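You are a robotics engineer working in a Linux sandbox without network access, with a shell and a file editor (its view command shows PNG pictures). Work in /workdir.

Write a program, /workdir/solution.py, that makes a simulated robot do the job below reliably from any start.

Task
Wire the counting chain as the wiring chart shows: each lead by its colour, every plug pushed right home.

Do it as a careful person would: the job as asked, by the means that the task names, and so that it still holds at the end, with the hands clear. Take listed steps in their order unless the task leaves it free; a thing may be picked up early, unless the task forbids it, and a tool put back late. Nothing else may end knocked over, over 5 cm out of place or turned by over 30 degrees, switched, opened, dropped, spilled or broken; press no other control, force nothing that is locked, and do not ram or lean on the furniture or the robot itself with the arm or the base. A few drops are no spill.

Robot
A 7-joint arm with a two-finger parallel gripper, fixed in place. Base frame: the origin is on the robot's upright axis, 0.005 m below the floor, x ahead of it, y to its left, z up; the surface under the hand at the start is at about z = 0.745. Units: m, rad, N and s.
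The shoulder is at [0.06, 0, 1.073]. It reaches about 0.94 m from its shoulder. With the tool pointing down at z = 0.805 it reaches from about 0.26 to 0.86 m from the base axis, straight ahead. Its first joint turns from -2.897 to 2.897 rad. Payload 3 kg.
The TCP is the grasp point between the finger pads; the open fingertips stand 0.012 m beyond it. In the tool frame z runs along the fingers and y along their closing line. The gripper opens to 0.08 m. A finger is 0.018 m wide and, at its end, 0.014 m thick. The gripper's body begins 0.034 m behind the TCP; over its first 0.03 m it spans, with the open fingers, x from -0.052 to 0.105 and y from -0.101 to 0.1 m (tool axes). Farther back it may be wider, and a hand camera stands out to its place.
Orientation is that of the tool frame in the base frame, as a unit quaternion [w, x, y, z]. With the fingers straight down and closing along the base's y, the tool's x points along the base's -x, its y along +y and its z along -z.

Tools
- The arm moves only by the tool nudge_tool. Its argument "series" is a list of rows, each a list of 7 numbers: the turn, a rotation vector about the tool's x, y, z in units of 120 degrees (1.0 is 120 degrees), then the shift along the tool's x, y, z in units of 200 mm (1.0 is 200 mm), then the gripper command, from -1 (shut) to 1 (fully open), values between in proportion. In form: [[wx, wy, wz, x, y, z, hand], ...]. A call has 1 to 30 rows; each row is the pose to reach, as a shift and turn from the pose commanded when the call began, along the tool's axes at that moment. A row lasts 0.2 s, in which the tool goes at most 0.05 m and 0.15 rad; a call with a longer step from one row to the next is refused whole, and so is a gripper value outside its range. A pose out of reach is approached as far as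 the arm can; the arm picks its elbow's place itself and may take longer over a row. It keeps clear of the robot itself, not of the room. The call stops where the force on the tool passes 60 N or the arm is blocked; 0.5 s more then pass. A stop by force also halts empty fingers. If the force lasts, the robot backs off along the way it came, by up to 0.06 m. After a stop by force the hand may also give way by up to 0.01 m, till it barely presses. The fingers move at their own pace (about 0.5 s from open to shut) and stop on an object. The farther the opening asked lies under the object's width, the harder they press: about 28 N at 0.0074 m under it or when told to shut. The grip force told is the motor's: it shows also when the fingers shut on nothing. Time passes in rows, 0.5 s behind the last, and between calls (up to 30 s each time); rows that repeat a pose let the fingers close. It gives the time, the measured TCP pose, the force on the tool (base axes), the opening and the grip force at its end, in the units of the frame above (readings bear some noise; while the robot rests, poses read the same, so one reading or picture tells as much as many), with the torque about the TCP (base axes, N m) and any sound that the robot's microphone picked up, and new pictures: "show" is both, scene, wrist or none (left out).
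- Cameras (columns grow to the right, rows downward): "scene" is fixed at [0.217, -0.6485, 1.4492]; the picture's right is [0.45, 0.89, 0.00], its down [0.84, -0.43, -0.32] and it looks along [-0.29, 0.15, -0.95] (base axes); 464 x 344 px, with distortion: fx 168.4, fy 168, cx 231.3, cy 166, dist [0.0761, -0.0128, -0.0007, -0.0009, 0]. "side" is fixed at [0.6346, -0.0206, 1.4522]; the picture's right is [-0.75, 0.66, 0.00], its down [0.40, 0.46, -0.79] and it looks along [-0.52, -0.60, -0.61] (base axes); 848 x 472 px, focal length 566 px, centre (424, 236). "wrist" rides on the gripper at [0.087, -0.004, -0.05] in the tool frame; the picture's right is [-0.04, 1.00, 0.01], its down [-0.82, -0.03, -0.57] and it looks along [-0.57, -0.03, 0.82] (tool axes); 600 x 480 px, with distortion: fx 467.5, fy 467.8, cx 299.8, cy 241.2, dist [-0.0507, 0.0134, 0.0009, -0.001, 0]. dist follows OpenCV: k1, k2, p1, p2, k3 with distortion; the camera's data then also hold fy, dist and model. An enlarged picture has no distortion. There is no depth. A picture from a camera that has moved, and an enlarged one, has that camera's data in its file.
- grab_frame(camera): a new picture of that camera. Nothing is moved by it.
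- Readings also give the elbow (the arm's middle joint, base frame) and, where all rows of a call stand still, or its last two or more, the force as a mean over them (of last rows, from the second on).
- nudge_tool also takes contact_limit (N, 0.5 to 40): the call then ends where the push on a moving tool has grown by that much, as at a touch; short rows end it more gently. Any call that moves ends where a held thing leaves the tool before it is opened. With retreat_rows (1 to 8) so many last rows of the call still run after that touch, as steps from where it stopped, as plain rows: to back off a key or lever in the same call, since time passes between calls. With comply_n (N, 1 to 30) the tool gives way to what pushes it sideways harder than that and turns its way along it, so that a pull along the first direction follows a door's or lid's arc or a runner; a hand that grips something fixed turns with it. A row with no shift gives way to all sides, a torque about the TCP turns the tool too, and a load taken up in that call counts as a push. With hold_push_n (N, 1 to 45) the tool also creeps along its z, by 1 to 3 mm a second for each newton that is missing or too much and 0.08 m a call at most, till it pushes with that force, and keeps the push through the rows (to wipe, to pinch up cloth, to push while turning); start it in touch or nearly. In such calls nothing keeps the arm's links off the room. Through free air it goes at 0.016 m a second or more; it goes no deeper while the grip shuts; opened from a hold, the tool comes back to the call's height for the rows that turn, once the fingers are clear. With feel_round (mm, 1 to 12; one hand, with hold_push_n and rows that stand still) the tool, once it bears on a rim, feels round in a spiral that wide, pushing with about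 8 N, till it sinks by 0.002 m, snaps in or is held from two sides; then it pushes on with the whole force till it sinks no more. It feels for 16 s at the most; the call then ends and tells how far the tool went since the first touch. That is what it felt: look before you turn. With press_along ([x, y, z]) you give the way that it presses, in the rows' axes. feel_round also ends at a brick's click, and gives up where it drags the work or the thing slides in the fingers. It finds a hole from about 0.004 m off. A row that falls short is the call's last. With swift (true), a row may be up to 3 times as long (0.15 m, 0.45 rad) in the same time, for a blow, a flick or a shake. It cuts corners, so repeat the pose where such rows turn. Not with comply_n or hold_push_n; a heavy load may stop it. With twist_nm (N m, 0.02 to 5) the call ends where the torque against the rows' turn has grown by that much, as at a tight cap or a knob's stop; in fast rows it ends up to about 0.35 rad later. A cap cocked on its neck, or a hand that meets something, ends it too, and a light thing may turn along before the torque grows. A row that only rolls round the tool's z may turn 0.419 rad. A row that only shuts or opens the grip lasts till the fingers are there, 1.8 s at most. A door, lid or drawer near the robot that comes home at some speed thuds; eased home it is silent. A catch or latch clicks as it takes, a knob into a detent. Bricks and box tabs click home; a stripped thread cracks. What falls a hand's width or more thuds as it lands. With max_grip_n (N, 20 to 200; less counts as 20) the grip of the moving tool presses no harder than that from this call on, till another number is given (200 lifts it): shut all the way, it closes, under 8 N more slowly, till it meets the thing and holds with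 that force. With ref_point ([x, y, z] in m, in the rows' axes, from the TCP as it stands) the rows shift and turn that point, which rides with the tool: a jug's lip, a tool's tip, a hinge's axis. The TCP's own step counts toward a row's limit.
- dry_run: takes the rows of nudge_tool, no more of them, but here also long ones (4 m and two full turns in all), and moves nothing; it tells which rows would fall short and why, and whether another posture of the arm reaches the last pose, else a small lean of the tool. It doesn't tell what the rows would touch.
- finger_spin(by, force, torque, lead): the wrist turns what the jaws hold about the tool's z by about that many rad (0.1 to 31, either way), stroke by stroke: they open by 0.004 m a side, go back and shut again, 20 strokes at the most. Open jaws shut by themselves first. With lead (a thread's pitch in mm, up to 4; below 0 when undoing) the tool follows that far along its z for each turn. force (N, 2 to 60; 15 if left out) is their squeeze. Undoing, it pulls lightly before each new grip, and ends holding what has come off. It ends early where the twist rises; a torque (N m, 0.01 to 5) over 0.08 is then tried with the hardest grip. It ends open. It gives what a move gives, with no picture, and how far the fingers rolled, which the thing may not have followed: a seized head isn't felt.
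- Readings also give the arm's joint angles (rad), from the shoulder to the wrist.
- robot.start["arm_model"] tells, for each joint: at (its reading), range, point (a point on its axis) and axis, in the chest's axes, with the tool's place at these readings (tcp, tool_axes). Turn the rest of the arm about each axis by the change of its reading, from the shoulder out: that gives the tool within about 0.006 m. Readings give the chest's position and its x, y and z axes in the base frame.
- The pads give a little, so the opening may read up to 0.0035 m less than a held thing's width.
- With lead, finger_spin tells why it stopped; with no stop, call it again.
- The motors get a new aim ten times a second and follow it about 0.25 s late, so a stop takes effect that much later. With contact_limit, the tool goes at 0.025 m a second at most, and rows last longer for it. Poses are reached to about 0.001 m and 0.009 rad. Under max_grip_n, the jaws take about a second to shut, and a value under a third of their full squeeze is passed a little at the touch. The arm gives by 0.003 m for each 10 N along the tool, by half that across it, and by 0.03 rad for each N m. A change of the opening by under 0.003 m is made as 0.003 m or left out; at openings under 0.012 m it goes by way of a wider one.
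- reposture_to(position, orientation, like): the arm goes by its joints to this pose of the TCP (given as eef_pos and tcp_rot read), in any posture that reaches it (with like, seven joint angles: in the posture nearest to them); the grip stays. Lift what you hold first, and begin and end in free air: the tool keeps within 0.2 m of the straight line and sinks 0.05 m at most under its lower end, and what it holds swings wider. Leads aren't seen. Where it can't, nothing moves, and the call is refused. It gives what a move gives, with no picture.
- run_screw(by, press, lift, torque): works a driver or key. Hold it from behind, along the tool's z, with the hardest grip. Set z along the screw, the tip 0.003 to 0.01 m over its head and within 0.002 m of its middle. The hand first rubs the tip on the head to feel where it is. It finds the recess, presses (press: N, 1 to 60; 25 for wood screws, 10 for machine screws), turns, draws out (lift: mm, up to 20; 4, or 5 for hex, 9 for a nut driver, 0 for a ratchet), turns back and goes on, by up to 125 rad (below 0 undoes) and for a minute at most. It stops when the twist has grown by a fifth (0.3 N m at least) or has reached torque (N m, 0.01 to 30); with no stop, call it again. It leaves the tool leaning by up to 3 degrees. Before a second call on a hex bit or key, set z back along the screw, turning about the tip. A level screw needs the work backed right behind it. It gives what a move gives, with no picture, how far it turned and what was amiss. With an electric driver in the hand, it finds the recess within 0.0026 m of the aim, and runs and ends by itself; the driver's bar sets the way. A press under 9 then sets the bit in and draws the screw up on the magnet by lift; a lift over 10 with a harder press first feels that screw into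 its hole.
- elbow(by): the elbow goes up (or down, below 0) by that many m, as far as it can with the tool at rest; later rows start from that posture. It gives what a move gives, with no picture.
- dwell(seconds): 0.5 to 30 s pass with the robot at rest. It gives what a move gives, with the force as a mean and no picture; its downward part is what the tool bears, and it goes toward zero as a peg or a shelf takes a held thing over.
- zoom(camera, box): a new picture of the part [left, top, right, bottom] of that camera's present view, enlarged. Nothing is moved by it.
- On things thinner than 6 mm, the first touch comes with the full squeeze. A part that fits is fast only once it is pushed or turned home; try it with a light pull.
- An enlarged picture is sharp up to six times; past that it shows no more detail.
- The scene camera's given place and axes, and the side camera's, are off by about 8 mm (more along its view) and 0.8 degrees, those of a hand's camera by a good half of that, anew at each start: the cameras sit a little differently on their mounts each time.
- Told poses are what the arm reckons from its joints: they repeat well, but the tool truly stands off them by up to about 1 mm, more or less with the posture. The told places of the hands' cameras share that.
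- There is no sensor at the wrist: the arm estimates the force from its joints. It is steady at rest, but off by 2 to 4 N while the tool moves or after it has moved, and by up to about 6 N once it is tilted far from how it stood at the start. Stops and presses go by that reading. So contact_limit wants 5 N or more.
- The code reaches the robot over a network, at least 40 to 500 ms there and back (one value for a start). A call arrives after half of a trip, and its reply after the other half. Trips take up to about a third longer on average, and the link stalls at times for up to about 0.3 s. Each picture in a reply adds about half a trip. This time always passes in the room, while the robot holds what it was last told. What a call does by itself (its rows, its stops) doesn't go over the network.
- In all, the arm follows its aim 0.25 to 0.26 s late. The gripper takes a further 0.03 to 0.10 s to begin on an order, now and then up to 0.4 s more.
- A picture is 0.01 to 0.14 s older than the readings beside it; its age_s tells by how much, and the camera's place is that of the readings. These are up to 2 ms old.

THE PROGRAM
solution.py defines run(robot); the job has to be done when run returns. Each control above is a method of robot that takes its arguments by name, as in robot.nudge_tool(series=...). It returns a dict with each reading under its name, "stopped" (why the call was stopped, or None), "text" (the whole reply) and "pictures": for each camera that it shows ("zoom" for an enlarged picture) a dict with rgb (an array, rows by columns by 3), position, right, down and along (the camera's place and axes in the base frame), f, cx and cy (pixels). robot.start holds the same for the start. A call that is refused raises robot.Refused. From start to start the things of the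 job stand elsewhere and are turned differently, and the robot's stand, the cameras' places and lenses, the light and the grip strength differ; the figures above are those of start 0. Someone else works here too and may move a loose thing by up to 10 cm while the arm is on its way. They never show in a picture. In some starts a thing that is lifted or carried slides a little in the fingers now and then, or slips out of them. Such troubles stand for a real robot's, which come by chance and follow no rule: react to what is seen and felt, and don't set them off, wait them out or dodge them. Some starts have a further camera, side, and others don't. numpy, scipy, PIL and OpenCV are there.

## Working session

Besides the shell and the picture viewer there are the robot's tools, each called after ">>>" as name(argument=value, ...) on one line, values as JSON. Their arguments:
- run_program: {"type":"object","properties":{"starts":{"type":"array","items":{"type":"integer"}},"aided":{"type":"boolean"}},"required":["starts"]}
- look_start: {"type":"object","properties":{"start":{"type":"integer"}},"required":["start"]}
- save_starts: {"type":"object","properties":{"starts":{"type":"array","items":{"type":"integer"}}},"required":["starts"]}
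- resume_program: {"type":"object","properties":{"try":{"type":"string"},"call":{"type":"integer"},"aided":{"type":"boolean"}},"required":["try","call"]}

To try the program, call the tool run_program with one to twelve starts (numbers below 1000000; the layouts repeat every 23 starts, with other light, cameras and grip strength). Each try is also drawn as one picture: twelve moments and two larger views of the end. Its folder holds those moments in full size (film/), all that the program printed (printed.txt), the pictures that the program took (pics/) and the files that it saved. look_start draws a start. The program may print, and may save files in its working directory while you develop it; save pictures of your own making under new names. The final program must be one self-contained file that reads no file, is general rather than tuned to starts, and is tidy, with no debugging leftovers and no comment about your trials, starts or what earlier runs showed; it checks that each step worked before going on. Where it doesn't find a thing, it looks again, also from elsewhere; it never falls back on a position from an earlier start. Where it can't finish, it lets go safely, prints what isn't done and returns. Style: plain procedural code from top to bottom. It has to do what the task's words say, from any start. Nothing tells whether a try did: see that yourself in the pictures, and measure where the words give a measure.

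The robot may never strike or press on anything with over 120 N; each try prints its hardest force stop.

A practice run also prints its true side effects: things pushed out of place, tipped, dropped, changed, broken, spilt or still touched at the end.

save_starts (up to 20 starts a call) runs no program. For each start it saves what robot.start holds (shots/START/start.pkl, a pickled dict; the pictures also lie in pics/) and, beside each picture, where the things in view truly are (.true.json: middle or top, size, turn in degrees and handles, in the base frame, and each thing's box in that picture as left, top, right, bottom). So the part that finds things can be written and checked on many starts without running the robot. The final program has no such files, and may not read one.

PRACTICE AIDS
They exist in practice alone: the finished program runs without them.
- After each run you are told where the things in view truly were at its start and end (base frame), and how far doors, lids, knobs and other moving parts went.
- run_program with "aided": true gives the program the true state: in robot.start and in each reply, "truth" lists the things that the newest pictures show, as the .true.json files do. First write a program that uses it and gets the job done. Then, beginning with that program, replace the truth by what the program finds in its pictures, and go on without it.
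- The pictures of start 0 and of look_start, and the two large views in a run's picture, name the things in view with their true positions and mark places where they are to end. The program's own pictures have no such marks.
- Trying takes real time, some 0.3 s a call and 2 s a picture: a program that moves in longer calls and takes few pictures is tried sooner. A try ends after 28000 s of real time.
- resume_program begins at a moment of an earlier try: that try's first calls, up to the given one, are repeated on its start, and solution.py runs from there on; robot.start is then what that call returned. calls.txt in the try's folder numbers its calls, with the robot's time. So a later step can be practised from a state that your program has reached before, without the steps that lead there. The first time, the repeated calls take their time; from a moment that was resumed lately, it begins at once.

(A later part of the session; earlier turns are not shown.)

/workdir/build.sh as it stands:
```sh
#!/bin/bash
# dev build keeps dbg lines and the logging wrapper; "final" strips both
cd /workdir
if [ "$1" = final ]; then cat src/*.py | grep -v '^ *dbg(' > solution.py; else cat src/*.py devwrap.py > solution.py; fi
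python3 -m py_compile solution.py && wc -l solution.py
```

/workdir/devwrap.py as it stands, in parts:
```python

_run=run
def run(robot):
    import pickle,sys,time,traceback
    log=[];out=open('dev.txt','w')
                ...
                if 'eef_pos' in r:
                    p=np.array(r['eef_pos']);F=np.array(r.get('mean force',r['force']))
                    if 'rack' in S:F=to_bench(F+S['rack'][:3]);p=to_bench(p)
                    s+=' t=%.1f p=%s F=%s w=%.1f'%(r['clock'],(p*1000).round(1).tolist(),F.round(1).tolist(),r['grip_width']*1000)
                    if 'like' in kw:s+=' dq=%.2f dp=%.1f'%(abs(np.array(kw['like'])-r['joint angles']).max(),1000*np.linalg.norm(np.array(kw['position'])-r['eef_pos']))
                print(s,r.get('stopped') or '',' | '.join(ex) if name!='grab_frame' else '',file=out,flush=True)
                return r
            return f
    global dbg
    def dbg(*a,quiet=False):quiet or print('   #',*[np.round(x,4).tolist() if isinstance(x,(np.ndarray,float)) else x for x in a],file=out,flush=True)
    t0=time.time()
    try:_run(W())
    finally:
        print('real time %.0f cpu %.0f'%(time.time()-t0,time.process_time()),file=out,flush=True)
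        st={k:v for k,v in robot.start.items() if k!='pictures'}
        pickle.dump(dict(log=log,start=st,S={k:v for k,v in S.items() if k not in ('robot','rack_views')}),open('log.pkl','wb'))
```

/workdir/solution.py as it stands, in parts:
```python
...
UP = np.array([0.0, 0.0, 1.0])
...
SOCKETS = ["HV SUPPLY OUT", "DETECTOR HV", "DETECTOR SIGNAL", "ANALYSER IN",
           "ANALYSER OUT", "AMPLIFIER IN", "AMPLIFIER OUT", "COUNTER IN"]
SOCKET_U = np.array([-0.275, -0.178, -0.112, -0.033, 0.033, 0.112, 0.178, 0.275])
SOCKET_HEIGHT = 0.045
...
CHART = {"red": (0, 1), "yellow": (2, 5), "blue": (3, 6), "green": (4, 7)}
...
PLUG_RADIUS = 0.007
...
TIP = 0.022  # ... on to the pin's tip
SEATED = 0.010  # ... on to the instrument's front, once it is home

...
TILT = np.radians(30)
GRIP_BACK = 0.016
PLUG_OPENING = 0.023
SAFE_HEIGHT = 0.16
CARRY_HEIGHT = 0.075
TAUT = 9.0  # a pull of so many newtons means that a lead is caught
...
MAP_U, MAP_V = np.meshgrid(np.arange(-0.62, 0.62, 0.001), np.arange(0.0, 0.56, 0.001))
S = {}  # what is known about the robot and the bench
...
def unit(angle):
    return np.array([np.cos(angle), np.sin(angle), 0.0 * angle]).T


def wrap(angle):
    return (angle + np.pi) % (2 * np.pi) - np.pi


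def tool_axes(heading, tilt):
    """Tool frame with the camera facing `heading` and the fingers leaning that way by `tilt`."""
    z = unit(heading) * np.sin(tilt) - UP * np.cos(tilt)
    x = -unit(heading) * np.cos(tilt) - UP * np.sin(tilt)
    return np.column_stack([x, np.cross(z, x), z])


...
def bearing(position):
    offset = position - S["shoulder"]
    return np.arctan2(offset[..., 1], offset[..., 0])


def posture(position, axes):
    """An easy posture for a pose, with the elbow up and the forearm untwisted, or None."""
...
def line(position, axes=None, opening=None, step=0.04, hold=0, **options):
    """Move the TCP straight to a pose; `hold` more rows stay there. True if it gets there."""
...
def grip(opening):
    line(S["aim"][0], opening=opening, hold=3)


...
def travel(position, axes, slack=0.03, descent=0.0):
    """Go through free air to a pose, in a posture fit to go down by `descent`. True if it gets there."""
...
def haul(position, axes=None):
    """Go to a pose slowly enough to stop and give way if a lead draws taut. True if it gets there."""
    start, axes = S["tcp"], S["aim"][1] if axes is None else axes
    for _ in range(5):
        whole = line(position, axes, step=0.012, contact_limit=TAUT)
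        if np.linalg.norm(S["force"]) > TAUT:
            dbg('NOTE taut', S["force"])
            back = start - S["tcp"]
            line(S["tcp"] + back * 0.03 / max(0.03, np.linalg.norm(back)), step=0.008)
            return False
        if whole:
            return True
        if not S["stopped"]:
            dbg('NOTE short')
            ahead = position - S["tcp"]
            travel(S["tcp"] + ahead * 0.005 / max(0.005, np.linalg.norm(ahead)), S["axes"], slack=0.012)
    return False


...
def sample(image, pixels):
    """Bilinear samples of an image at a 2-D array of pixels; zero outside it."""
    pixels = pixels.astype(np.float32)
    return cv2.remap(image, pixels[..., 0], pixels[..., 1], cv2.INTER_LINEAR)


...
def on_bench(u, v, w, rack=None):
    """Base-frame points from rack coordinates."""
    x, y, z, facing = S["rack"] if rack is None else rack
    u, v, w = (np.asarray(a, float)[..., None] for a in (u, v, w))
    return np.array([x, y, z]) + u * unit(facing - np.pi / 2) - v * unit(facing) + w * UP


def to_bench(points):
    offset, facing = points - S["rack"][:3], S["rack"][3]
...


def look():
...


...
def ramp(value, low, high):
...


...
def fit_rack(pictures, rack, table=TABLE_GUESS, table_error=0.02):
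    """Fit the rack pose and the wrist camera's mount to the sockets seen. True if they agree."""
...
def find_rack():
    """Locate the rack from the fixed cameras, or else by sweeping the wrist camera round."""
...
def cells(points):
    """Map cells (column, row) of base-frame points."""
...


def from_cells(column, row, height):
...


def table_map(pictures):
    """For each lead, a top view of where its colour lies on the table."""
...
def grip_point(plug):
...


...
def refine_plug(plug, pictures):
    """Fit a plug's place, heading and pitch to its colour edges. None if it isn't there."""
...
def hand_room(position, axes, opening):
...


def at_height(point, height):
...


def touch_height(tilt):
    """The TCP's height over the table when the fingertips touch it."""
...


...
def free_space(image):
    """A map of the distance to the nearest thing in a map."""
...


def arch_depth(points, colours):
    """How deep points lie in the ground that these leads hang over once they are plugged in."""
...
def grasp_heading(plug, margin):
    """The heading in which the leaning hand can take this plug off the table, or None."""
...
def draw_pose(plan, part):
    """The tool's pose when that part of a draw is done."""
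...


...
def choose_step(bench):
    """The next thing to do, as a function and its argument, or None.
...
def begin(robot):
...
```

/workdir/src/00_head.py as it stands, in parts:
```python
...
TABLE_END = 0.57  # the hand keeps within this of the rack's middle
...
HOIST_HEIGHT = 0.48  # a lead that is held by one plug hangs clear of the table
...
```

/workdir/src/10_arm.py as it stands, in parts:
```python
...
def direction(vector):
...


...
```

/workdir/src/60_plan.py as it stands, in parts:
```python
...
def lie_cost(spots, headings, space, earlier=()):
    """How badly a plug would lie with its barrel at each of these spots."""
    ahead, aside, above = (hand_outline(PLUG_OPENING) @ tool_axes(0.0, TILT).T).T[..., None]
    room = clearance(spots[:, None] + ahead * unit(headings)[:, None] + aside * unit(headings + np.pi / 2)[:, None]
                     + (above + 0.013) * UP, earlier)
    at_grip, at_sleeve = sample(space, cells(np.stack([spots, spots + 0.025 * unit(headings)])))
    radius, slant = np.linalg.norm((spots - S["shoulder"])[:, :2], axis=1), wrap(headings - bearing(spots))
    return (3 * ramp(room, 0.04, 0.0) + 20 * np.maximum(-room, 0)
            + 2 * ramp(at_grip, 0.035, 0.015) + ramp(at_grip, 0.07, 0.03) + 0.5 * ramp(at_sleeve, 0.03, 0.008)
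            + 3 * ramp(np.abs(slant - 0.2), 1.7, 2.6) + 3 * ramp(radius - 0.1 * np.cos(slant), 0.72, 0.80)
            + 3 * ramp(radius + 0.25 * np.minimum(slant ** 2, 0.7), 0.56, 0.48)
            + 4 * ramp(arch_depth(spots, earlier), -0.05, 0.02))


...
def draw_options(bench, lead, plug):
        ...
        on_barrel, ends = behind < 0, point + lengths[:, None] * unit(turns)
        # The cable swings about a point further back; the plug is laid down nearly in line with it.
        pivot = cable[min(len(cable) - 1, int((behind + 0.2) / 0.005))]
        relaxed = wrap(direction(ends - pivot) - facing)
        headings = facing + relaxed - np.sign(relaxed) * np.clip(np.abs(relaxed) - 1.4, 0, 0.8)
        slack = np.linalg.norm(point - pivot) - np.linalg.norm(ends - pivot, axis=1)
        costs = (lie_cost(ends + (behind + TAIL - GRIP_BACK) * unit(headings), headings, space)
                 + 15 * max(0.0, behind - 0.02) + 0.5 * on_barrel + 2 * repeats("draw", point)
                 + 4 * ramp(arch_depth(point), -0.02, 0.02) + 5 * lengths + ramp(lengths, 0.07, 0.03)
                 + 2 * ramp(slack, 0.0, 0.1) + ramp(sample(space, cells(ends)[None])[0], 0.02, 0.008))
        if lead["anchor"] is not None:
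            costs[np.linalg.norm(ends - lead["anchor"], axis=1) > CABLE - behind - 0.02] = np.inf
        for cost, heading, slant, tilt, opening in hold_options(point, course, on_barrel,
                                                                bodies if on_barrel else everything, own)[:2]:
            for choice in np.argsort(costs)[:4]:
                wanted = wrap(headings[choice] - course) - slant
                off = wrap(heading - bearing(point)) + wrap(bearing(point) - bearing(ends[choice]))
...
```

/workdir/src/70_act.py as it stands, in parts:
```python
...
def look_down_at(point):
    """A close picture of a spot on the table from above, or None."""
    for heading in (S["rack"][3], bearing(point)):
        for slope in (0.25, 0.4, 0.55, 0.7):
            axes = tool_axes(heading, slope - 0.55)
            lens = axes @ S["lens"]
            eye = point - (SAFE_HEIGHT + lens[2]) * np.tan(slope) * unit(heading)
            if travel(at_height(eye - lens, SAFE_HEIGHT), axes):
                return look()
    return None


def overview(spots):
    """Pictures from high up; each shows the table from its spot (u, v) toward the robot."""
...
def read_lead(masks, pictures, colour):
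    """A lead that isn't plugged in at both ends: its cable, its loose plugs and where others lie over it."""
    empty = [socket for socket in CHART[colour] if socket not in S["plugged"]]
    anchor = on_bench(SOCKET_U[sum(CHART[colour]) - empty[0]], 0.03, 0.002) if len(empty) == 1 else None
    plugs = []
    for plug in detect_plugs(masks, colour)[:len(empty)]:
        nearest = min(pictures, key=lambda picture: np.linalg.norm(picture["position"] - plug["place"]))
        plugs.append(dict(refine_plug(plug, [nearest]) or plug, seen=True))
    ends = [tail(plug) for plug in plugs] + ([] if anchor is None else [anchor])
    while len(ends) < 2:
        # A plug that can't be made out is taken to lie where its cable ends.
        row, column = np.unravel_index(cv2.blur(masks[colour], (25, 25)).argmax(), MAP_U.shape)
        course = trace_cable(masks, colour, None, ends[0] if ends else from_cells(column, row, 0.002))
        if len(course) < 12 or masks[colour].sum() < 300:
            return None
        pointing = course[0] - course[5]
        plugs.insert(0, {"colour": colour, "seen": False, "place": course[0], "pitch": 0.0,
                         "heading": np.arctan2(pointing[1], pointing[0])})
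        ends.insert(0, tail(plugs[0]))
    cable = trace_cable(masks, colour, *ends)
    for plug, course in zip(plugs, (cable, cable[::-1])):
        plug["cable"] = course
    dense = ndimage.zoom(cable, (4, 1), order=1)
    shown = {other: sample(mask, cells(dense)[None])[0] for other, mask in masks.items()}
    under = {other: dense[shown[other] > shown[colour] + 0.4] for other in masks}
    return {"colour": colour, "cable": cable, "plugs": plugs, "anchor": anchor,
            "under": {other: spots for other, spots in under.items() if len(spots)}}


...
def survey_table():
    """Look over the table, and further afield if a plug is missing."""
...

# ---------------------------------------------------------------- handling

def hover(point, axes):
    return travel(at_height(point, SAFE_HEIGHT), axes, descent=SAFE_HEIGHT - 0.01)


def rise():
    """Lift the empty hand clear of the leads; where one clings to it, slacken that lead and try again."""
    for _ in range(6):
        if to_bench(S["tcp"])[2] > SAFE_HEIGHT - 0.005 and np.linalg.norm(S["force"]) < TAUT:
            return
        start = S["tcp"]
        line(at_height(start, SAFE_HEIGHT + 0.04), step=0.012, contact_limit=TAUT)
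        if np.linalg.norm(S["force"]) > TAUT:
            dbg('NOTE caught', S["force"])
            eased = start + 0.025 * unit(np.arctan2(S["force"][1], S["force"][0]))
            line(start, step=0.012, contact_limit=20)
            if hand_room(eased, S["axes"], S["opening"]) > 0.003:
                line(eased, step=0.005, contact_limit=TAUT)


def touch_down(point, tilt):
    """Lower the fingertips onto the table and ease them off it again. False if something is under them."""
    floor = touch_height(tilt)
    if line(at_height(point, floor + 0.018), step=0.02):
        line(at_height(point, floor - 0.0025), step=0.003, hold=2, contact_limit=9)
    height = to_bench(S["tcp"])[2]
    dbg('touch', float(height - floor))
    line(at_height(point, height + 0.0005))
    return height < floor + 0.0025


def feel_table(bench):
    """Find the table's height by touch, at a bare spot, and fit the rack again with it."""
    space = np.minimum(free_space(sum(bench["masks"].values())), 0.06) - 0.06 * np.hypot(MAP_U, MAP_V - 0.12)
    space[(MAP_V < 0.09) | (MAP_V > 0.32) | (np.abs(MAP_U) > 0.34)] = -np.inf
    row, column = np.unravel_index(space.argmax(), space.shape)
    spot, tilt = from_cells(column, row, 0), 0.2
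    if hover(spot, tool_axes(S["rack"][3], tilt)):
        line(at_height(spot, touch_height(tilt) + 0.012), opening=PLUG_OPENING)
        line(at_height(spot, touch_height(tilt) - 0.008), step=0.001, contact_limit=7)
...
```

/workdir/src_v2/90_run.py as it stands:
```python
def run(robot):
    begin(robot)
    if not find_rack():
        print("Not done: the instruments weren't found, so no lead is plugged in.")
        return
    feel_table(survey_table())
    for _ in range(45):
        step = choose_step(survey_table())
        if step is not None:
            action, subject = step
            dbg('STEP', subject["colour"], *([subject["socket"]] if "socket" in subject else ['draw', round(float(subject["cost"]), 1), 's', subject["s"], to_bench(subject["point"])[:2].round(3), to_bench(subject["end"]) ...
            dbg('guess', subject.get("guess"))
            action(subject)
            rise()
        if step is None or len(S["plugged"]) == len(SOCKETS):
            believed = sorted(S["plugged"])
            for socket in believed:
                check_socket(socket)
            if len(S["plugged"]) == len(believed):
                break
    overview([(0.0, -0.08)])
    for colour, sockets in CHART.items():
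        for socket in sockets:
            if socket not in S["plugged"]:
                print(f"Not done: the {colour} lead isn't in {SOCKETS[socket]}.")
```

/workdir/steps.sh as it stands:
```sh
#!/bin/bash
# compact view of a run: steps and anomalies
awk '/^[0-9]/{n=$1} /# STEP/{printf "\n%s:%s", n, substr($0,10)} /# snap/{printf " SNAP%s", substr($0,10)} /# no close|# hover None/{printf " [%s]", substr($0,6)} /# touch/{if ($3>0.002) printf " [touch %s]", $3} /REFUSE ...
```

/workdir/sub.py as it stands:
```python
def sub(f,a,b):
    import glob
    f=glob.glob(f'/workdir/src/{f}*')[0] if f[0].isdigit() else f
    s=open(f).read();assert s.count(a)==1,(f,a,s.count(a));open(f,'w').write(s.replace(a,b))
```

View /workdir/v/a.png

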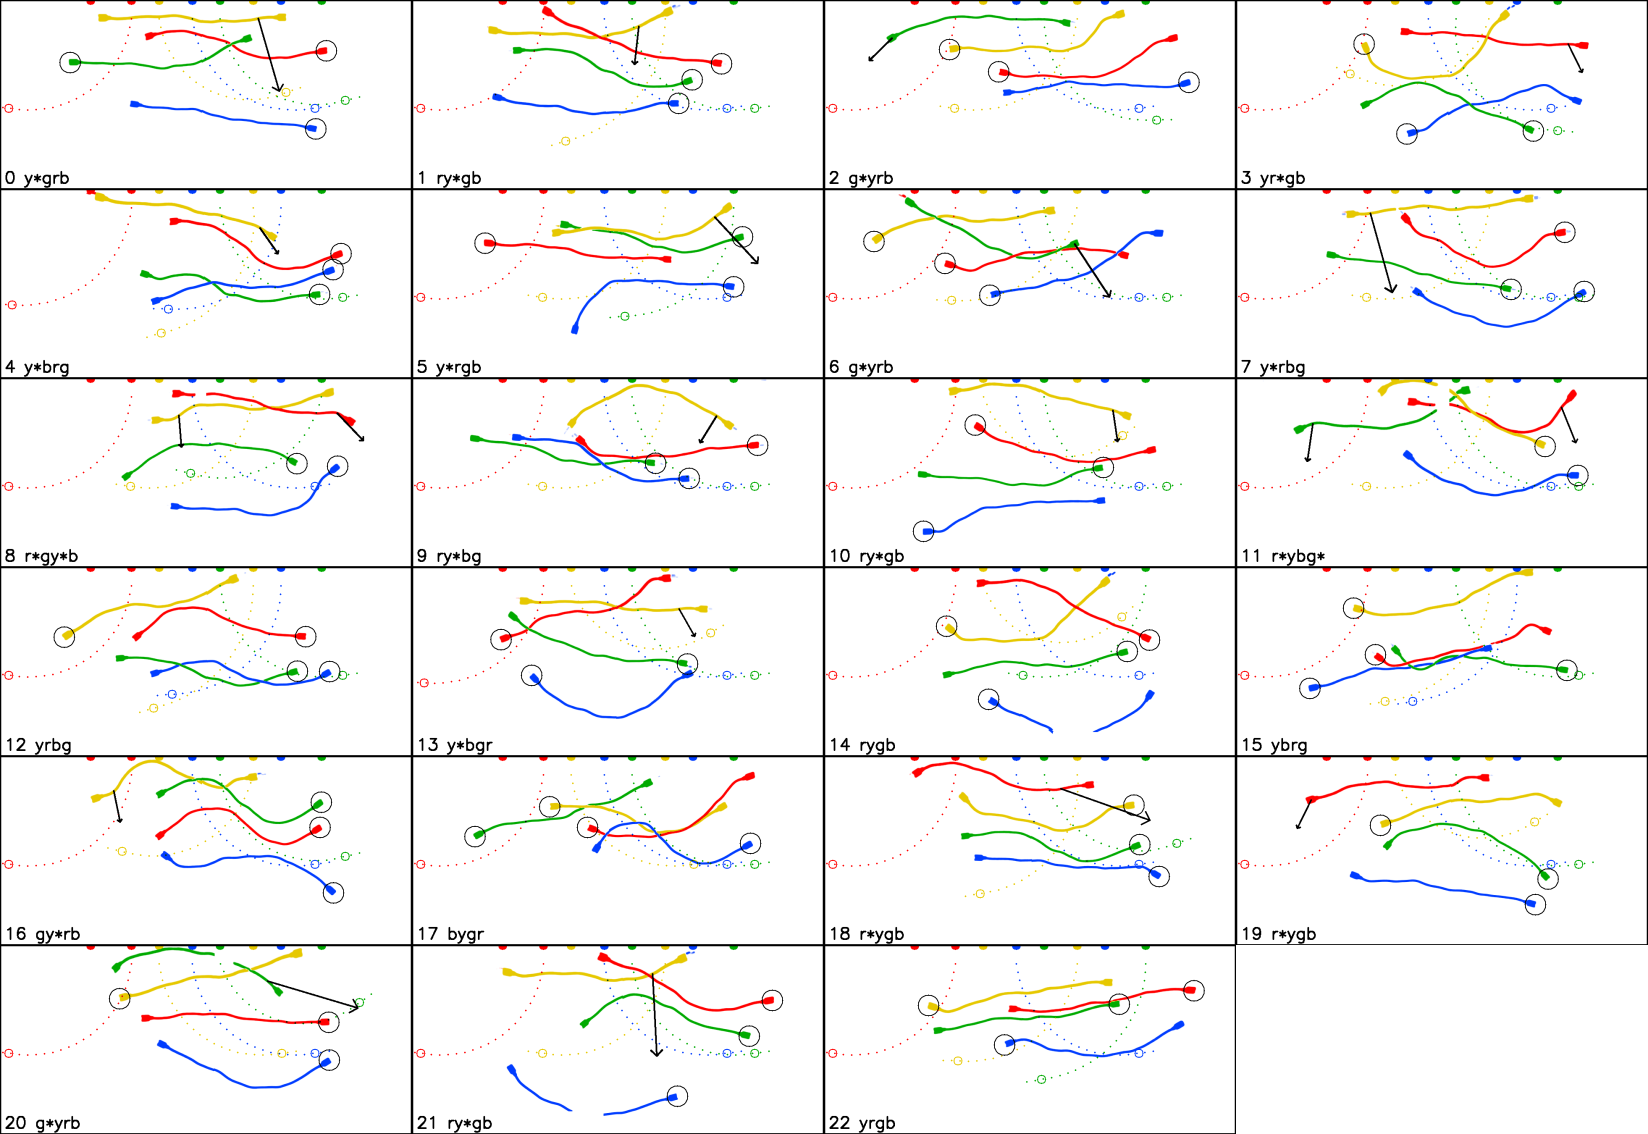

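```bash
cd /workdir && python3 - <<'EOF'
from sub import sub
import re
sub('60','''            + 4 * ramp(arch_depth(spots, earlier), -0.05, 0.02))''','''            + 4 * ramp(arch_depth(spots, earlier), -0.05, 0.02) + 4 * ramp(np.abs(to_bench(spots)[:, 0]), 0.39, 0.52))''')
sub('60','+ 5 * lengths + ramp(lengths, 0.07, 0.03)','+ 12 * lengths + 1.5 * ramp(lengths, 0.07, 0.03)')
sub('70','''    under = {other: dense[shown[other] > shown[colour] + 0.4] for other in masks}''','''    solid = {other: sample(cv2.blur(mask, (21, 21)), cells(dense)[None])[0] > 0.12 for other, mask in masks.items()}
    under = {other: dense[solid[other] & (shown[other] > shown[colour] + 0.4)] for other in masks}''')
s=open('src/70_act.py').read()
head=s[:s.index('# ---------------------------------------------------------------- handling')]
open('src/65_look.py','w').write(head)
open('src/70_act.py','w').write('''# ---------------------------------------------------------------- handling

def hover(point, axes):
    return travel(at_height(point, SAFE_HEIGHT), axes, descent=SAFE_HEIGHT - 0.01)


def rise():
    """Lift the empty hand clear and open it wide; where a lead clings to it, slacken that lead and try again."""
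    for _ in range(6):
        start = S["tcp"]
        if to_bench(start)[2] > SAFE_HEIGHT - 0.005 and np.linalg.norm(S["force"]) < TAUT:
            return
        if haul(at_height(start, 0.085)):
            S["opening"] = 0.08
            if haul(at_height(start, SAFE_HEIGHT + 0.03)):
                return
        dbg('NOTE caught', S["pull"])
        line(start, step=0.012, contact_limit=20)
        eased = start + 0.025 * unit(direction(S["pull"]))
        if hand_room(eased, S["axes"], S["opening"]) > 0.003:
            line(eased, step=0.005, contact_limit=TAUT)


def touch_down(point, tilt):
    """Lower the fingertips onto the table and ease them off it again. False if something is under them."""
    floor = touch_height(tilt)
    if line(at_height(point, floor + 0.018), step=0.02):
        line(at_height(point, floor - 0.0025), step=0.003, hold=2, contact_limit=9)
    height = to_bench(S["tcp"])[2]
    dbg('touch', float(height - floor))
    line(at_height(point, height + 0.0005))
    return height < floor + 0.0025


def feel_table(bench):
    """Find the table's height by touch, at a bare spot, and fit the rack again with it."""
    space = np.minimum(free_space(sum(bench["masks"].values())), 0.06) - 0.06 * np.hypot(MAP_U, MAP_V - 0.12)
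    space[(MAP_V < 0.09) | (MAP_V > 0.32) | (np.abs(MAP_U) > 0.34)] = -np.inf
    row, column = np.unravel_index(space.argmax(), space.shape)
    spot, tilt = from_cells(column, row, 0), 0.2
    if hover(spot, tool_axes(S["rack"][3], tilt)):
        line(at_height(spot, touch_height(tilt) + 0.012), opening=PLUG_OPENING)
        line(at_height(spot, touch_height(tilt) - 0.008), step=0.001, contact_limit=7)
        if S["stopped"] and abs(to_bench(S["tcp"])[2] - touch_height(tilt)) < 0.006:
            dbg('table', float(to_bench(S["tcp"])[2] - touch_height(tilt)))
            fit_rack(S["rack_views"], S["rack"], S["tcp"][2] - touch_height(tilt), 0.0003)
        line(at_height(spot, SAFE_HEIGHT))


def set_down():
    """Lower what the fingers hold to the table, as far as there is room, and let go."""
    for height in (0.02, 0.045, CARRY_HEIGHT, 0.13):
        low = at_height(S["aim"][0], height)
        if hand_room(low, S["axes"], 0.03) > 0.003:
            haul(low)
            break
    grip(S["width"] + 0.014)


def close_up(plan):
    """Where the spot that a draw takes hold of lies, seen from close by; None if it has gone."""
    picture = look_down_at(plan["point"])
    if picture is None:
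        return None
    if plan["on_barrel"]:
        seen = refine_plug(plan["plug"], [picture])
        return None if seen is None else plan["point"] + grip_point(seen) - grip_point(plan["plug"])
    rows, columns = np.nonzero(table_map([picture])[plan["plug"]["colour"]] > 0.6)
    seen = from_cells(columns, rows, 0.002)
    distance = np.linalg.norm(seen - plan["point"], axis=1)
    return seen[distance < distance.min() + 0.004].mean(0) if len(seen) and distance.min() < 0.012 else None


def draw_clear(plan):
    """Draw a plug to where the hand can get at it. A barrel is taken above the cables that lie beside it."""
    S["tried"].append(("draw", plan["point"]))
    point, tilt, axes = close_up(plan), plan["tilt"], tool_axes(plan["heading"], plan["tilt"])
    if point is None:
        dbg('NOTE gone')
        return
    shortfall = 0.004 - hand_room(at_height(point, touch_height(tilt)), axes, plan["opening"])
    point = point - max(0.0, shortfall) * unit(S["rack"][3])
    if not hover(point, axes):
        return
    line(at_height(point, CARRY_HEIGHT), opening=plan["opening"])
    if plan["on_barrel"]:
        haul(at_height(point, touch_height(tilt) + 0.0042))
    else:
        touch_down(point, tilt)
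    grip(0.0)
    dbg('NOTE w', round(S["width"] * 1000, 1))
    for part in (0, 1 / 3, 2 / 3, 1):
        if S["width"] < 0.0005 or not haul(*draw_pose(plan, part)):
            dbg('NOTE draw ended', part)
            break
    set_down()


def holding_plug():
    return 0.0115 < S["width"] < 0.0148


def pick_up(plug):
    """Take a plug off the table by its barrel. True if the fingers hold it."""
    above = look_down_at(plug["place"])
    seen = None if above is None else refine_plug(plug, [above])
    heading = None if seen is None else grasp_heading(seen, 0.0)
    if heading is None or not hover(grip_point(seen), tool_axes(heading, TILT)):
        dbg('NOTE no close-up', seen is None, heading)
        return False
    dbg('above', to_bench(seen["place"]), float(np.degrees(wrap(seen["heading"] - S["rack"][3]))), float(seen["agreeing"]))
    line(at_height(grip_point(seen), CARRY_HEIGHT), opening=PLUG_OPENING)
    seen = refine_plug(seen, [above, look()])
    dbg('hover', *([None] if seen is None else [to_bench(seen["place"]), float(np.degrees(wrap(seen["heading"] - S["rack"][3]))), float(np.degrees(seen["pitch"])), float(seen["agreeing"])]))
    if seen is None or to_bench(seen["place"])[2] > 0.013 or abs(seen["pitch"]) > 0.2:
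        dbg('NOTE raised')
        return False
    point = at_height(grip_point(seen), touch_height(TILT))
    if hand_room(point, S["aim"][1], PLUG_OPENING) < 0.002 or not touch_down(point, TILT):
        dbg('NOTE no touch')
        return False
    grip(0.0)
    if holding_plug():
        return True
    dbg('NOTE bad width', S["width"])
    grip(max(PLUG_OPENING, S["width"] + 0.006))
    return False


def hoisting_way(plug, lead, turn):
    """Waypoints (u, v, w, turn from the rack) that peel a lead off the table, or out from under what lies on it."""
    covered = arch_depth(plug["cable"]) > 0
    for spots in lead["under"].values():
        covered[np.linalg.norm(plug["cable"][:, None] - spots, axis=2).argmin(0)] = True
    free = np.flatnonzero(np.r_[covered[:-1], True])[0]
    way = []
    for height, index, part in ((0.14, 8, 1.0), (0.3, 32, 0.6), (HOIST_HEIGHT, 62, 0.2)):
        u, v, _ = to_bench(plug["cable"][min(index, free)])
        way.append((np.clip(u, -0.38, 0.38), np.clip(v, 0.14, 0.32), height, part * turn))
    return way


def laying_way(course):
    """Waypoints (u, v, w, turn from the rack) that lay a hanging lead down along a course."""
    way = []
    for height, index in ((HOIST_HEIGHT, 6), (0.44, 10), (0.40, 24), (0.30, 48), (0.13, 74)):
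        turn = wrap(direction(course[index + 1] - course[index]) - S["rack"][3])
        way.append((*to_bench(course[index])[:2], height, np.clip(turn, -1.2, 1.2) if height > 0.2 else 0.0))
    return way


def way_to_socket(plan):
    """Waypoints (u, v, w, turn from the rack) that bring the held plug in front of its socket."""
    u, v, _ = to_bench(S["tcp"])
    turn, goal = wrap(direction(S["axes"][:, 2]) - S["rack"][3]), SOCKET_U[plan["socket"]]
    if plan["course"] is None:
        between = [((2 * u + goal) / 3, max(0.14, v - 0.03), 0.13, 0.7 * turn), (goal, 0.11, 0.13, 0.0)]
    else:
        between = hoisting_way(plan["plug"], plan["lead"], turn) + laying_way(plan["course"])
    return [(u, v, 0.04, turn), (u, max(v, 0.14), 0.05, turn)] + between + [(goal, 0.052, 0.07, 0.0)]


def carry(way):
    """Carry the held plug through waypoints; how many it passes before it is lost or held back."""
    for count, (u, v, w, turn) in enumerate(way):
        if not haul(on_bench(u, v, w), tool_axes(S["rack"][3] + turn, TILT)) or not holding_plug():
            return count
        dbg('way', count, TRUTH())
    return len(way)


def at_socket(socket, depth, offset=(0.0, 0.0)):
    """Where the TCP stands, `depth` from the instrument's front, when the held plug is in line with a socket."""
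    aside, higher = np.median(S["offsets"], axis=0) + offset
    return on_bench(SOCKET_U[socket] + aside, depth, SOCKET_HEIGHT + touch_height(TILT) - PLUG_RADIUS + higher)


def press(position, rim, firmest):
    """Push a plug on from this position until it snaps home and sits firm. True if it snapped.

    `rim` is the TCP's depth at which the pin meets the socket; the push stays light until it is past that."""
    u, depth, w = to_bench(position)
    snapped = entered = False
    for _ in range(14):
        depth -= 0.003
        line(on_bench(u, depth, w), step=0.003, hold=2)
        now, push = to_bench(S["tcp"]), -S["force"] @ unit(S["rack"][3])
        snapped = snapped or "snap" in S["text"]
        if not entered and now[1] < rim - 0.004:
            u, w, entered = now[0], now[2], True
        if S["stopped"] or S["width"] < 0.002 or now[1] < 0.0235 or push > (firmest if entered and not snapped else 18):
            break
    return snapped


def push_home(socket):
    """Feel the held plug's pin into a socket and push it on: "home" if it snapped, "in" if it only entered."""
    rim = GRIP_BACK + TIP
    for offset in ((0, 0), (0, 0.004), (0, -0.004), (0.004, 0), (-0.004, 0), (0, 0.008)):
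        before = at_socket(socket, rim + 0.006, offset)
        if not haul(before) or not holding_plug():
            return None
        if press(at_socket(socket, rim, offset), rim, 45):
            S["offsets"].append(np.median(S["offsets"], axis=0) + to_bench(S["tcp"])[::2]
                                - to_bench(at_socket(socket, 0))[::2])
            dbg('snap', (1000 * np.r_[S["offsets"][-1], to_bench(S["tcp"])[1]]).round(1), round(-S["force"] @ unit(S["rack"][3])))
            return "home"
        dbg('NOTE miss', round(1000 * to_bench(S["tcp"])[1], 1), round(-S["force"] @ unit(S["rack"][3])))
        line(before, step=0.004)
        if not holding_plug():
            return "in"
    return None


def leave_socket():
    """Take the push off a seated plug, let go and back away."""
    line(S["tcp"], step=0.004)
    grip(PLUG_OPENING + 0.004)
    haul(S["aim"][0] + 0.03 * UP - 0.01 * unit(S["rack"][3]))
    rise()


def check_socket(socket):
    """Look whether a plug sits right home; if that isn't plain, feel for it and push it again."""
    colour = next(colour for colour, sockets in CHART.items() if socket in sockets)
    seated = {"colour": colour, "place": on_bench(SOCKET_U[socket], SEATED, SOCKET_HEIGHT),
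              "heading": S["rack"][3], "pitch": 0.0}
    picture = look_down_at(on_bench(SOCKET_U[socket], 0.04, 0))
    seen = None if picture is None else refine_plug(seated, [picture])
    dbg('NOTE', socket, None if seen is None else (1000 * (to_bench(seen["place"]) - to_bench(seated["place"])))[:2].round(1))
    if seen is not None and np.linalg.norm(seen["place"] - seated["place"]) < 0.002:
        return
    position = at_socket(socket, GRIP_BACK + SEATED + 0.003)
    if not travel(at_height(position, SAFE_HEIGHT), tool_axes(S["rack"][3], TILT), descent=0.11):
        return
    line(position + 0.03 * UP, opening=PLUG_OPENING + 0.004)
    haul(position)
    grip(0.0)
    dbg('NOTE felt', S["width"])
    if S["width"] < 0.006:
        S["plugged"].remove(socket)
    else:
        press(S["aim"][0], np.inf, 26)
    leave_socket()


def plug_in(plan):
    """Take one plug from the table to its socket; lay it down again if it doesn't go in."""
    S["tried"].append(("plug", plan["plug"]["place"]))
    if not pick_up(plan["plug"]):
        return
    way = way_to_socket(plan)
    passed = carry(way)
    state = push_home(plan["socket"]) if passed == len(way) else None
    if state is None:
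        dbg('NOTE not in', passed, S["width"])
        carry(way[:passed][::-1])
        set_down()
        return
    S["plugged"].add(plan["socket"])
    leave_socket()
    if state != "home":
        check_socket(plan["socket"])


''')
sub('00','SEATED = 0.010','SEATED = 0.0115')
open('src/90_run.py','w').write('''def run(robot):
    begin(robot)
    if not find_rack():
        print("Not done: the instruments weren't found, so no lead is plugged in.")
        return
    feel_table(survey_table())
    for _ in range(40):
        step = choose_step(survey_table())
        if step is not None:
            action, plan = step
            dbg('STEP', plan["plug"]["colour"], *([plan["socket"], to_bench(plan["plug"]["place"])[:2].round(3), round(np.degrees(wrap(plan["plug"]["heading"] - S["rack"][3])))] + ([] if plan["course"] is None else [to_bench(plan["course"][4])[:2].round(3), round(np.degrees(wrap(direction(plan["course"][0] - plan["course"][4]) - S["rack"][3])))]) if "socket" in plan else ['draw', round(float(plan["cost"]), 1), 's', plan["s"], to_bench(plan["point"])[:2].round(3), to_bench(plan["end"])[:2].round(3), 'head', round(np.degrees(wrap(plan["heading"] - S["rack"][3]))), round(np.degrees(plan["turn"])), 'tilt', plan["tilt"], 'open', round(1000 * plan["opening"]), 'final', plan["final"]]))
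            S["steps"].append(plan["plug"]["colour"])
            action(plan)
            rise()
        if step is None or len(S["plugged"]) == len(SOCKETS):
            believed = sorted(S["plugged"])
            for socket in believed:
                check_socket(socket)
            if len(S["plugged"]) == len(believed):
                break
    overview([(0.0, -0.08)])
    for colour, sockets in CHART.items():
        for socket in sockets:
            if socket not in S["plugged"]:
                print(f"Not done: the {colour} lead isn't in {SOCKETS[socket]}.")
''')
sub('20','''        if np.linalg.norm(S["force"]) > TAUT:
            dbg('NOTE taut', S["force"])''','''        S["pull"], touches = S["force"], touches + (np.linalg.norm(S["tcp"] - before) < 0.02 and bool(S["stopped"]))
        if np.linalg.norm(S["pull"]) > TAUT or touches > 1:
            dbg('NOTE taut', S["force"])''')
sub('20','''    for _ in range(5):
        whole =''','''    touches = 0
    for _ in range(6):
        before = S["tcp"]
        whole =''')
sub('65','''    for heading in (S["rack"][3], bearing(point)):''','''    u, v, _ = to_bench(point)
    point = on_bench(np.clip(u, 0.12 - TABLE_END, TABLE_END - 0.12), v, 0)
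    for heading in (S["rack"][3], bearing(point)):''')
sub('65','''            if travel(at_height(eye - lens, SAFE_HEIGHT), axes):
                return look()
''','''            if posture(at_height(eye - lens, SAFE_HEIGHT), axes) is not None:
                return look() if travel(at_height(eye - lens, SAFE_HEIGHT), axes) else None
''')
sub('devwrap.py','''    global dbg
''','''    global dbg,TRUTH
    def TRUTH():
        if not robot.start.get('truth') or not WATCH:return ''
        r=S['robot'].grab_frame(camera='side' if 'side' in robot.start['pictures'] else 'scene')
        return [((to_bench(np.array(t['centre']))*1000).round().astype(int).tolist(),t.get('tilt')) for t in r.get('truth') or [] if t['name']==S['steps'][-1]+' plug']
''')
sub('devwrap.py','_run=run\n','_run=run\nWATCH=True\n')
EOF
./build.sh; python3 t_all2.py 0 6 7 12 13 15 18 20 21; python3 -m pyflakes solution.py 2>&1 | grep -v "dbg" | head
```

```text
1319 solution.py
0 {'r': 'g'} y*(4.4 s35 o45 t0.45 f-87)[0.0] g[0.0] b[0.0] r[0.0] 1s
6 {'r': 'g', 'y': 'g', 'g': 'r'} g*(2.3 s-19 o23 t0.0 f-80)[0.0] y[0.0] r[0.1] b[0.0] 2s
7 {} y*(4.6 s25 o45 t0.45 f98)[0.0] r[0.1] b[0.0] g[0.0] 1s
12 {'b': 'g', 'g': 'b'} y[0.1] r[0.1] b[0.0] g[0.0] 1s
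13 {'r': 'g', 'y': 'r'} r[0.1] y*(1.5 s35 o30 t0.0 f-80)[0.1] b[0.0] g[0.0] 2s
15 {'r': 'b', 'b': 'g', 'g': 'rb'} y[0.0] b[0.0] r[0.1] g[0.0] 1s
18 {} r*(3.5 s45 o43 t0.0 f-80)[0.1] y[0.0] g[0.0] b[0.0] 1s
20 {'y': 'g'} g*(1.8 s15 o21 t0.0 f-80)[0.1] y[0.0] r[0.0] b[0.0] 1s
21 {'y': 'r'} r[0.0] y*(3.3 s45 o43 t0.0 f-80)[0.0] g[0.0] b[0.0] 1s
python3.13: No module named pyflakes
```

```bash
cd /workdir && python3 - <<'EOF'
from sub import sub
sub('60','{"plug": plug, "socket": socket, "course": course}','{"plug": plug, "socket": socket, "course": course, "under": lead["under"]}')
sub('70','def hoisting_way(plug, lead, turn):','def hoisting_way(plug, under, turn):')
sub('70','for spots in lead["under"].values():','for spots in under.values():')
sub('70','plan["lead"], turn)','plan["under"], turn)')
sub('70',' + between + [(goal, 0.052, 0.07, 0.0)]',' + between')
sub('70','''    rim = GRIP_BACK + TIP
''','''    rim = GRIP_BACK + TIP
    travel(*S["aim"], slack=0.012)
    haul(on_bench(SOCKET_U[socket], 0.052, 0.07))
''')
EOF
./build.sh
```

```text
1321 solution.py
```

>>> run_program(starts=[22,15,9,3], aided=true)

```text
start 22: the program ran to its end; ended at 4876 s after 2176 calls; force stops 0; side effects: none; picture: runs/011_start22/film.png
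truly, at the start (base frame, m): red lead middle [0.603, 0.009, 0.739]; red plug middle [0.598, 0.233, 0.743], turned -116.0 degrees; red plug middle [0.614, -0.215, 0.743], turned -5.0 degrees; yellow lead middle [0.631, 0.202, 0.739]; yellow plug middle [0.618, 0.421, 0.743], turned -30.0 degrees; yellow plug middle [0.645, -0.022, 0.743], turned 165.0 degrees; blue lead middle [0.494, 0.03, 0.739]; blue plug middle [0.512, 0.246, 0.743], turned -157.0 degrees; blue plug middle [0.539, -0.182, 0.743], turned 31.0 degrees; green lead middle [0.575, 0.189, 0.739]; green plug middle [0.556, 0.413, 0.743], turned -104.0 degrees; green plug middle [0.594, -0.035, 0.743], turned 0.0 degrees
truly, at the end (base frame, m): red lead middle [0.546, 0.063, 0.746]; red plug middle [0.446, 0.092, 0.744], turned 136.0 degrees; red plug middle [0.527, 0.139, 0.744], turned -131.0 degrees; yellow lead middle [0.631, 0.166, 0.754]; yellow plug middle [0.729, 0.059, 0.781], turned -7.0 degrees; yellow plug middle [0.743, 0.282, 0.78], turned 170.0 degrees; blue lead middle [0.623, 0.115, 0.756]; blue plug middle [0.725, -0.007, 0.781], turned -14.0 degrees; blue plug middle [0.738, 0.204, 0.781], turned 78.0 degrees; green lead middle [0.623, 0.018, 0.754]; green plug middle [0.718, -0.104, 0.781], turned 23.0 degrees; green plug middle [0.734, 0.138, 0.78], turned 178.0 degrees
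Not done: the red lead isn't in HV SUPPLY OUT.
Not done: the red lead isn't in DETECTOR HV.

start 15: the program ran to its end; ended at 899 s after 456 calls; force stops 1, the hardest at 68 N; side effects: none; picture: runs/011_start15/film.png
truly, at the start (base frame, m): red lead middle [0.55, 0.138, 0.736]; red plug middle [0.527, 0.349, 0.738], turned -34.0 degrees; red plug middle [0.596, -0.069, 0.738], turned -24.0 degrees; yellow lead middle [0.665, 0.189, 0.734]; yellow plug middle [0.637, 0.405, 0.738], turned -17.0 degrees; yellow plug middle [0.739, -0.021, 0.738], turned -160.0 degrees; blue lead middle [0.498, 0.286, 0.734]; blue plug middle [0.439, 0.502, 0.738], turned -58.0 degrees; blue plug middle [0.557, 0.069, 0.738], turned -74.0 degrees; green lead middle [0.518, 0.109, 0.735]; green plug middle [0.549, 0.308, 0.738], turned -46.0 degrees; green plug middle [0.508, -0.113, 0.738], turned -177.0 degrees
truly, at the end (base frame, m): red lead middle [0.616, 0.382, 0.75]; red plug middle [0.723, 0.374, 0.775], turned 33.0 degrees; red plug middle [0.72, 0.471, 0.776], turned 117.0 degrees; yellow lead middle [0.626, 0.185, 0.75]; yellow plug middle [0.736, 0.084, 0.775], turned 7.0 degrees; yellow plug middle [0.727, 0.308, 0.776], turned 149.0 degrees; blue lead middle [0.626, 0.113, 0.751]; blue plug middle [0.739, 0.018, 0.776], turned -17.0 degrees; blue plug middle [0.73, 0.229, 0.776], turned -144.0 degrees; green lead middle [0.633, 0.035, 0.751]; green plug middle [0.743, -0.079, 0.775], turned 10.0 degrees; green plug middle [0.733, 0.163, 0.775], turned 175.0 degrees

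start 9: the program ran to its end; ended at 4705 s after 1859 calls; force stops 1, the hardest at 71 N; side effects: none; picture: runs/011_start9/film.png
truly, at the start (base frame, m): red lead middle [0.58, 0.107, 0.745]; red plug middle [0.61, 0.318, 0.749], turned -46.0 degrees; red plug middle [0.606, -0.116, 0.749], turned -159.0 degrees; yellow lead middle [0.705, 0.149, 0.745]; yellow plug middle [0.631, 0.338, 0.749], turned -115.0 degrees; yellow plug middle [0.644, -0.054, 0.749], turned -36.0 degrees; blue lead middle [0.556, 0.259, 0.746]; blue plug middle [0.605, 0.472, 0.749], turned 179.0 degrees; blue plug middle [0.521, 0.045, 0.749], turned -159.0 degrees; green lead middle [0.567, 0.349, 0.745]; green plug middle [0.599, 0.571, 0.749], turned -103.0 degrees; green plug middle [0.554, 0.127, 0.749], turned -19.0 degrees
truly, at the end (base frame, m): red lead middle [0.554, 0.459, 0.766]; red plug middle [0.557, 0.333, 0.749], turned 47.0 degrees; red plug middle [0.572, 0.403, 0.749], turned -110.0 degrees; yellow lead middle [0.638, 0.22, 0.76]; yellow plug middle [0.74, 0.335, 0.787], turned -17.0 degrees; yellow plug middle [0.747, 0.112, 0.787], turned 133.0 degrees; blue lead middle [0.637, 0.144, 0.761]; blue plug middle [0.749, 0.046, 0.787], turned 12.0 degrees; blue plug middle [0.742, 0.256, 0.787], turned -177.0 degrees; green lead middle [0.644, 0.062, 0.763]; green plug middle [0.752, -0.051, 0.787], turned 0.0 degrees; green plug middle [0.744, 0.19, 0.787], turned 93.0 degrees
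Not done: the red lead isn't in HV SUPPLY OUT.
Not done: the red lead isn't in DETECTOR HV.

start 3: the program ran to its end; ended at 5232 s after 1928 calls; force stops 1, the hardest at 60 N; side effects: cc red lead a on the floor; cc red lead b on the floor; picture: runs/011_start3/film.png
truly, at the start (base frame, m): red lead middle [0.665, 0.011, 0.751]; red plug middle [0.706, 0.232, 0.756], turned 1.0 degrees; red plug middle [0.625, -0.211, 0.756], turned -173.0 degrees; yellow lead middle [0.625, 0.149, 0.752]; yellow plug middle [0.687, 0.32, 0.756], turned -74.0 degrees; yellow plug middle [0.724, -0.03, 0.756], turned -49.0 degrees; blue lead middle [0.514, 0.028, 0.752]; blue plug middle [0.461, 0.242, 0.756], turned 3.0 degrees; blue plug middle [0.493, -0.18, 0.756], turned 161.0 degrees; green lead middle [0.533, 0.136, 0.753]; green plug middle [0.537, 0.343, 0.756], turned -158.0 degrees; green plug middle [0.436, -0.061, 0.756], turned -40.0 degrees
truly, at the end (base frame, m): red lead middle [0.389, -0.405, 0.028]; red plug middle [0.295, -0.427, 0.016], turned -44.0 degrees; yellow lead middle [0.653, 0.122, 0.77]; yellow plug middle [0.748, 0.013, 0.793], turned 20.0 degrees; yellow plug middle [0.772, 0.236, 0.793], turned 84.0 degrees; blue lead middle [0.642, 0.062, 0.769]; blue plug middle [0.763, 0.157, 0.793], turned -31.0 degrees; blue plug middle [0.741, -0.053, 0.793], turned 170.0 degrees; green lead middle [0.641, -0.017, 0.774]; green plug middle [0.731, -0.149, 0.793], turned -96.0 degrees; green plug middle [0.756, 0.091, 0.793], turned -94.0 degrees
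Not done: the red lead isn't in HV SUPPLY OUT.
Not done: the red lead isn't in DETECTOR HV.
```

```bash
cd /workdir; for k in 15 22; do echo "== $k"; ./steps.sh runs/011_start$k | cut -c1-330 | head -14; done
```

```text
== 15

30: yellow 5 [-0.211, 0.096] 74 [-0.151, 0.323] 100 [REFUSED] [REFUSED] SNAP [-1.0, 0.1, 29.9] 18 [missing]
94: yellow 2 [-0.111, 0.311] 97 SNAP [-0.9, -0.0, 27.5] 25
134: blue 6 [-0.316, 0.289] 103 [-0.085, 0.323] 100 SNAP [-0.6, 0.8, 26.9] 22
188: blue 3 [-0.071, 0.343] 117 SNAP [-1.1, -0.3, 27.2] 22
228: red 1 [-0.162, 0.207] 59 [-0.398, 0.364] 111 [REFUSED] [REFUSED] [REFUSED] [REFUSED] SNAP [-1.4, -2.1, 29.1] 21
285: red 0 [-0.364, 0.366] 97 [318 STOP stopped in row 3: the force on the tool passed its limit at 68 N (the readings are from af] SNAP [-1.2, 0.4, 17.4] 23
327: green 4 [0.298, 0.245] -100 [0.339, 0.256] -83 SNAP [-1.3, -1.4, 26.8] 23
380: green 7 [0.338, 0.275] -123 [hover None] [raised]
396: green 7 [0.338, 0.275] -123 SNAP [-1.0, -1.0, 27.3] 22 [0 [0.9, 0.3]] [1 [0.5, 1.2]] [2 [0.7, -0.1]] [3 [0.6, 0.3]] [4 [0.9, 0.7]] [5 [0.8, 0.3]] [6 [0.5, 0.3]] [7 [0.5, 0.6]]
real time 1286 cpu 22
== 22

33: yellow 5 [-0.241, 0.144] 72 [-0.187, 0.276] 88 SNAP [-0.2, 0.1, 27.1] 23
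86: yellow draw 1.1 s 35 [-0.02, 0.259] [0.022, 0.321] head 99 -8 tilt 0.0 open 14 final 92 [w 3.0]
108: yellow 2 [-0.046, 0.329] 98 SNAP [-0.9, -0.8, 24.0] 24
150: green 7 [-0.229, 0.205] 98 [0.012, 0.323] 100 [REFUSED] SNAP [0.2, -2.0, 25.7] 26
206: green 4 [0.054, 0.295] 101 SNAP [-0.3, -2.0, 23.6] 26
249: red 1 [0.391, 0.107] -95 [-0.398, 0.364] 111 [short] [short] [short] [short] [short] [short] [not in 5 0.0132]
300: red 1 [0.235, 0.179] -74 [-0.398, 0.364] 111 [short] [short] [short] [short] [short] [short] [not in 5 0.0132]
352: blue 3 [0.363, 0.185] -60 [0.273, 0.256] -83 [miss 37.6 24] SNAP [-1.1, 2.6, 26.9] 21
412: blue 6 [0.252, 0.284] -75 SNAP [-0.4, 0.1, 27.1] 19
453: red 1 [0.075, 0.27] -91 [-0.398, 0.364] 111 [short] [short] [short] [short] [short] [short] [not in 5 0.0132]
506: red 1 [-0.078, 0.207] -61 [-0.398, 0.364] 111 [short] [short] [short] [short] [short] [short] [not in 5 0.0132]
552: red 1 [-0.078, 0.208] -69 [-0.398, 0.364] 111 [short] [short] [short] [short] [short] [short] [not in 5 0.0132] [short] [REFUSED] [REFUSED] [REFUSED] [REFUSED] [short] [REFUSED] [REFUSED] [REFUSED] [REFUSED] [short] [REFUSED] [REFUSED] [REFUSED] [REFUSED] [short] [REFUSED] [REFUSED] [REFUSED] [REFUSED] [short] [REFUSED] [RE
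653: red 1 [-0.219, 0.258] -18 [-0.398, 0.364] 111 [short] [short] [short] [short] [short] [short] [not in 5 0.0132]
```

```bash
cd /workdir && grep -E '# (STEP|way)' runs/011_start15/dev.txt | head -42 | cut -c6-100
```

```text
STEP yellow 5 [-0.211, 0.096] 74 [-0.151, 0.323] 100
way 0 [([-215, 94, 32], 90)]
way 1 [([-214, 133, 42], 90), ([203, 16, 7], 90)]
way 2 [([-160, 133, 132], 90)]
way 3 [([-37, 125, 292], 90), ([190, 44, 9], 81)]
way 4 [([108, 121, 472], 92), ([129, 189, 65], 2)]
way 5 [([-124, 315, 472], 92)]
way 6 [([-103, 311, 432], 92)]
way 7 [([-37, 290, 393], 92), ([-151, 346, 15], 46)]
way 8 [([55, 214, 293], 92), ([-146, 339, 7], 90)]
way 9 [([102, 95, 123], 92), ([-145, 338, 7], 90)]
STEP yellow 2 [-0.111, 0.311] 97
way 0 [([111, 10, 44], 92), ([-114, 312, 31], 90)]
way 1 [([111, 10, 44], 92), ([-115, 312, 42], 90)]
way 2 [([111, 10, 44], 92), ([-119, 273, 122], 90)]
way 3 [([111, 10, 44], 92), ([-113, 92, 122], 90)]
STEP blue 6 [-0.316, 0.289] 103 [-0.085, 0.323] 100
way 0 [([-319, 289, 32], 90), ([119, 189, 7], 89)]
way 1 [([-319, 290, 41], 90), ([118, 190, 7], 89)]
way 2 [([-265, 277, 131], 90), ([118, 190, 7], 89)]
way 3 [([-149, 235, 292], 90), ([117, 190, 7], 88)]
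way 4 [([-76, 222, 472], 90), ([-55, 252, 66], 8)]
way 5 [([-60, 316, 472], 90), ([-117, 359, 66], 3)]
way 6 [([-40, 311, 432], 90), ([-100, 341, 26], 3)]
way 7 [([26, 292, 391], 90), ([-77, 338, 15], 48)]
way 8 [([119, 216, 292], 90), ([-76, 342, 7], 90)]
way 9 [([168, 97, 122], 90), ([-74, 349, 7], 90)]
STEP blue 3 [-0.071, 0.343] 117
way 0 [([177, 10, 44], 92), ([-75, 344, 32], 90)]
way 1 [([177, 10, 44], 92), ([-75, 344, 42], 90)]
way 2 [([177, 10, 44], 92), ([-67, 302, 122], 90)]
way 3 [([177, 10, 44], 91), ([-34, 92, 122], 90)]
STEP red 1 [-0.162, 0.207] 59 [-0.398, 0.364] 111
way 0 [([-165, 205, 32], 87), ([257, 156, 7], 90)]
way 1 [([-165, 205, 41], 87), ([256, 157, 7], 90)]
way 2 [([-115, 216, 132], 87), ([259, 155, 7], 90)]
way 3 [([8, 184, 293], 92), ([261, 151, 7], 90)]
way 4 [([146, 156, 474], 95), ([173, 218, 69], 15)]
way 5 [([-371, 354, 473], 95), ([-426, 389, 68], 14)]
way 6 [([-353, 347, 433], 95), ([-404, 379, 28], 15)]
way 7 [([-292, 310, 393], 95), ([-383, 381, 13], 54)]
way 8 [([-214, 221, 294], 98), ([-377, 379, 7], 90)]
```

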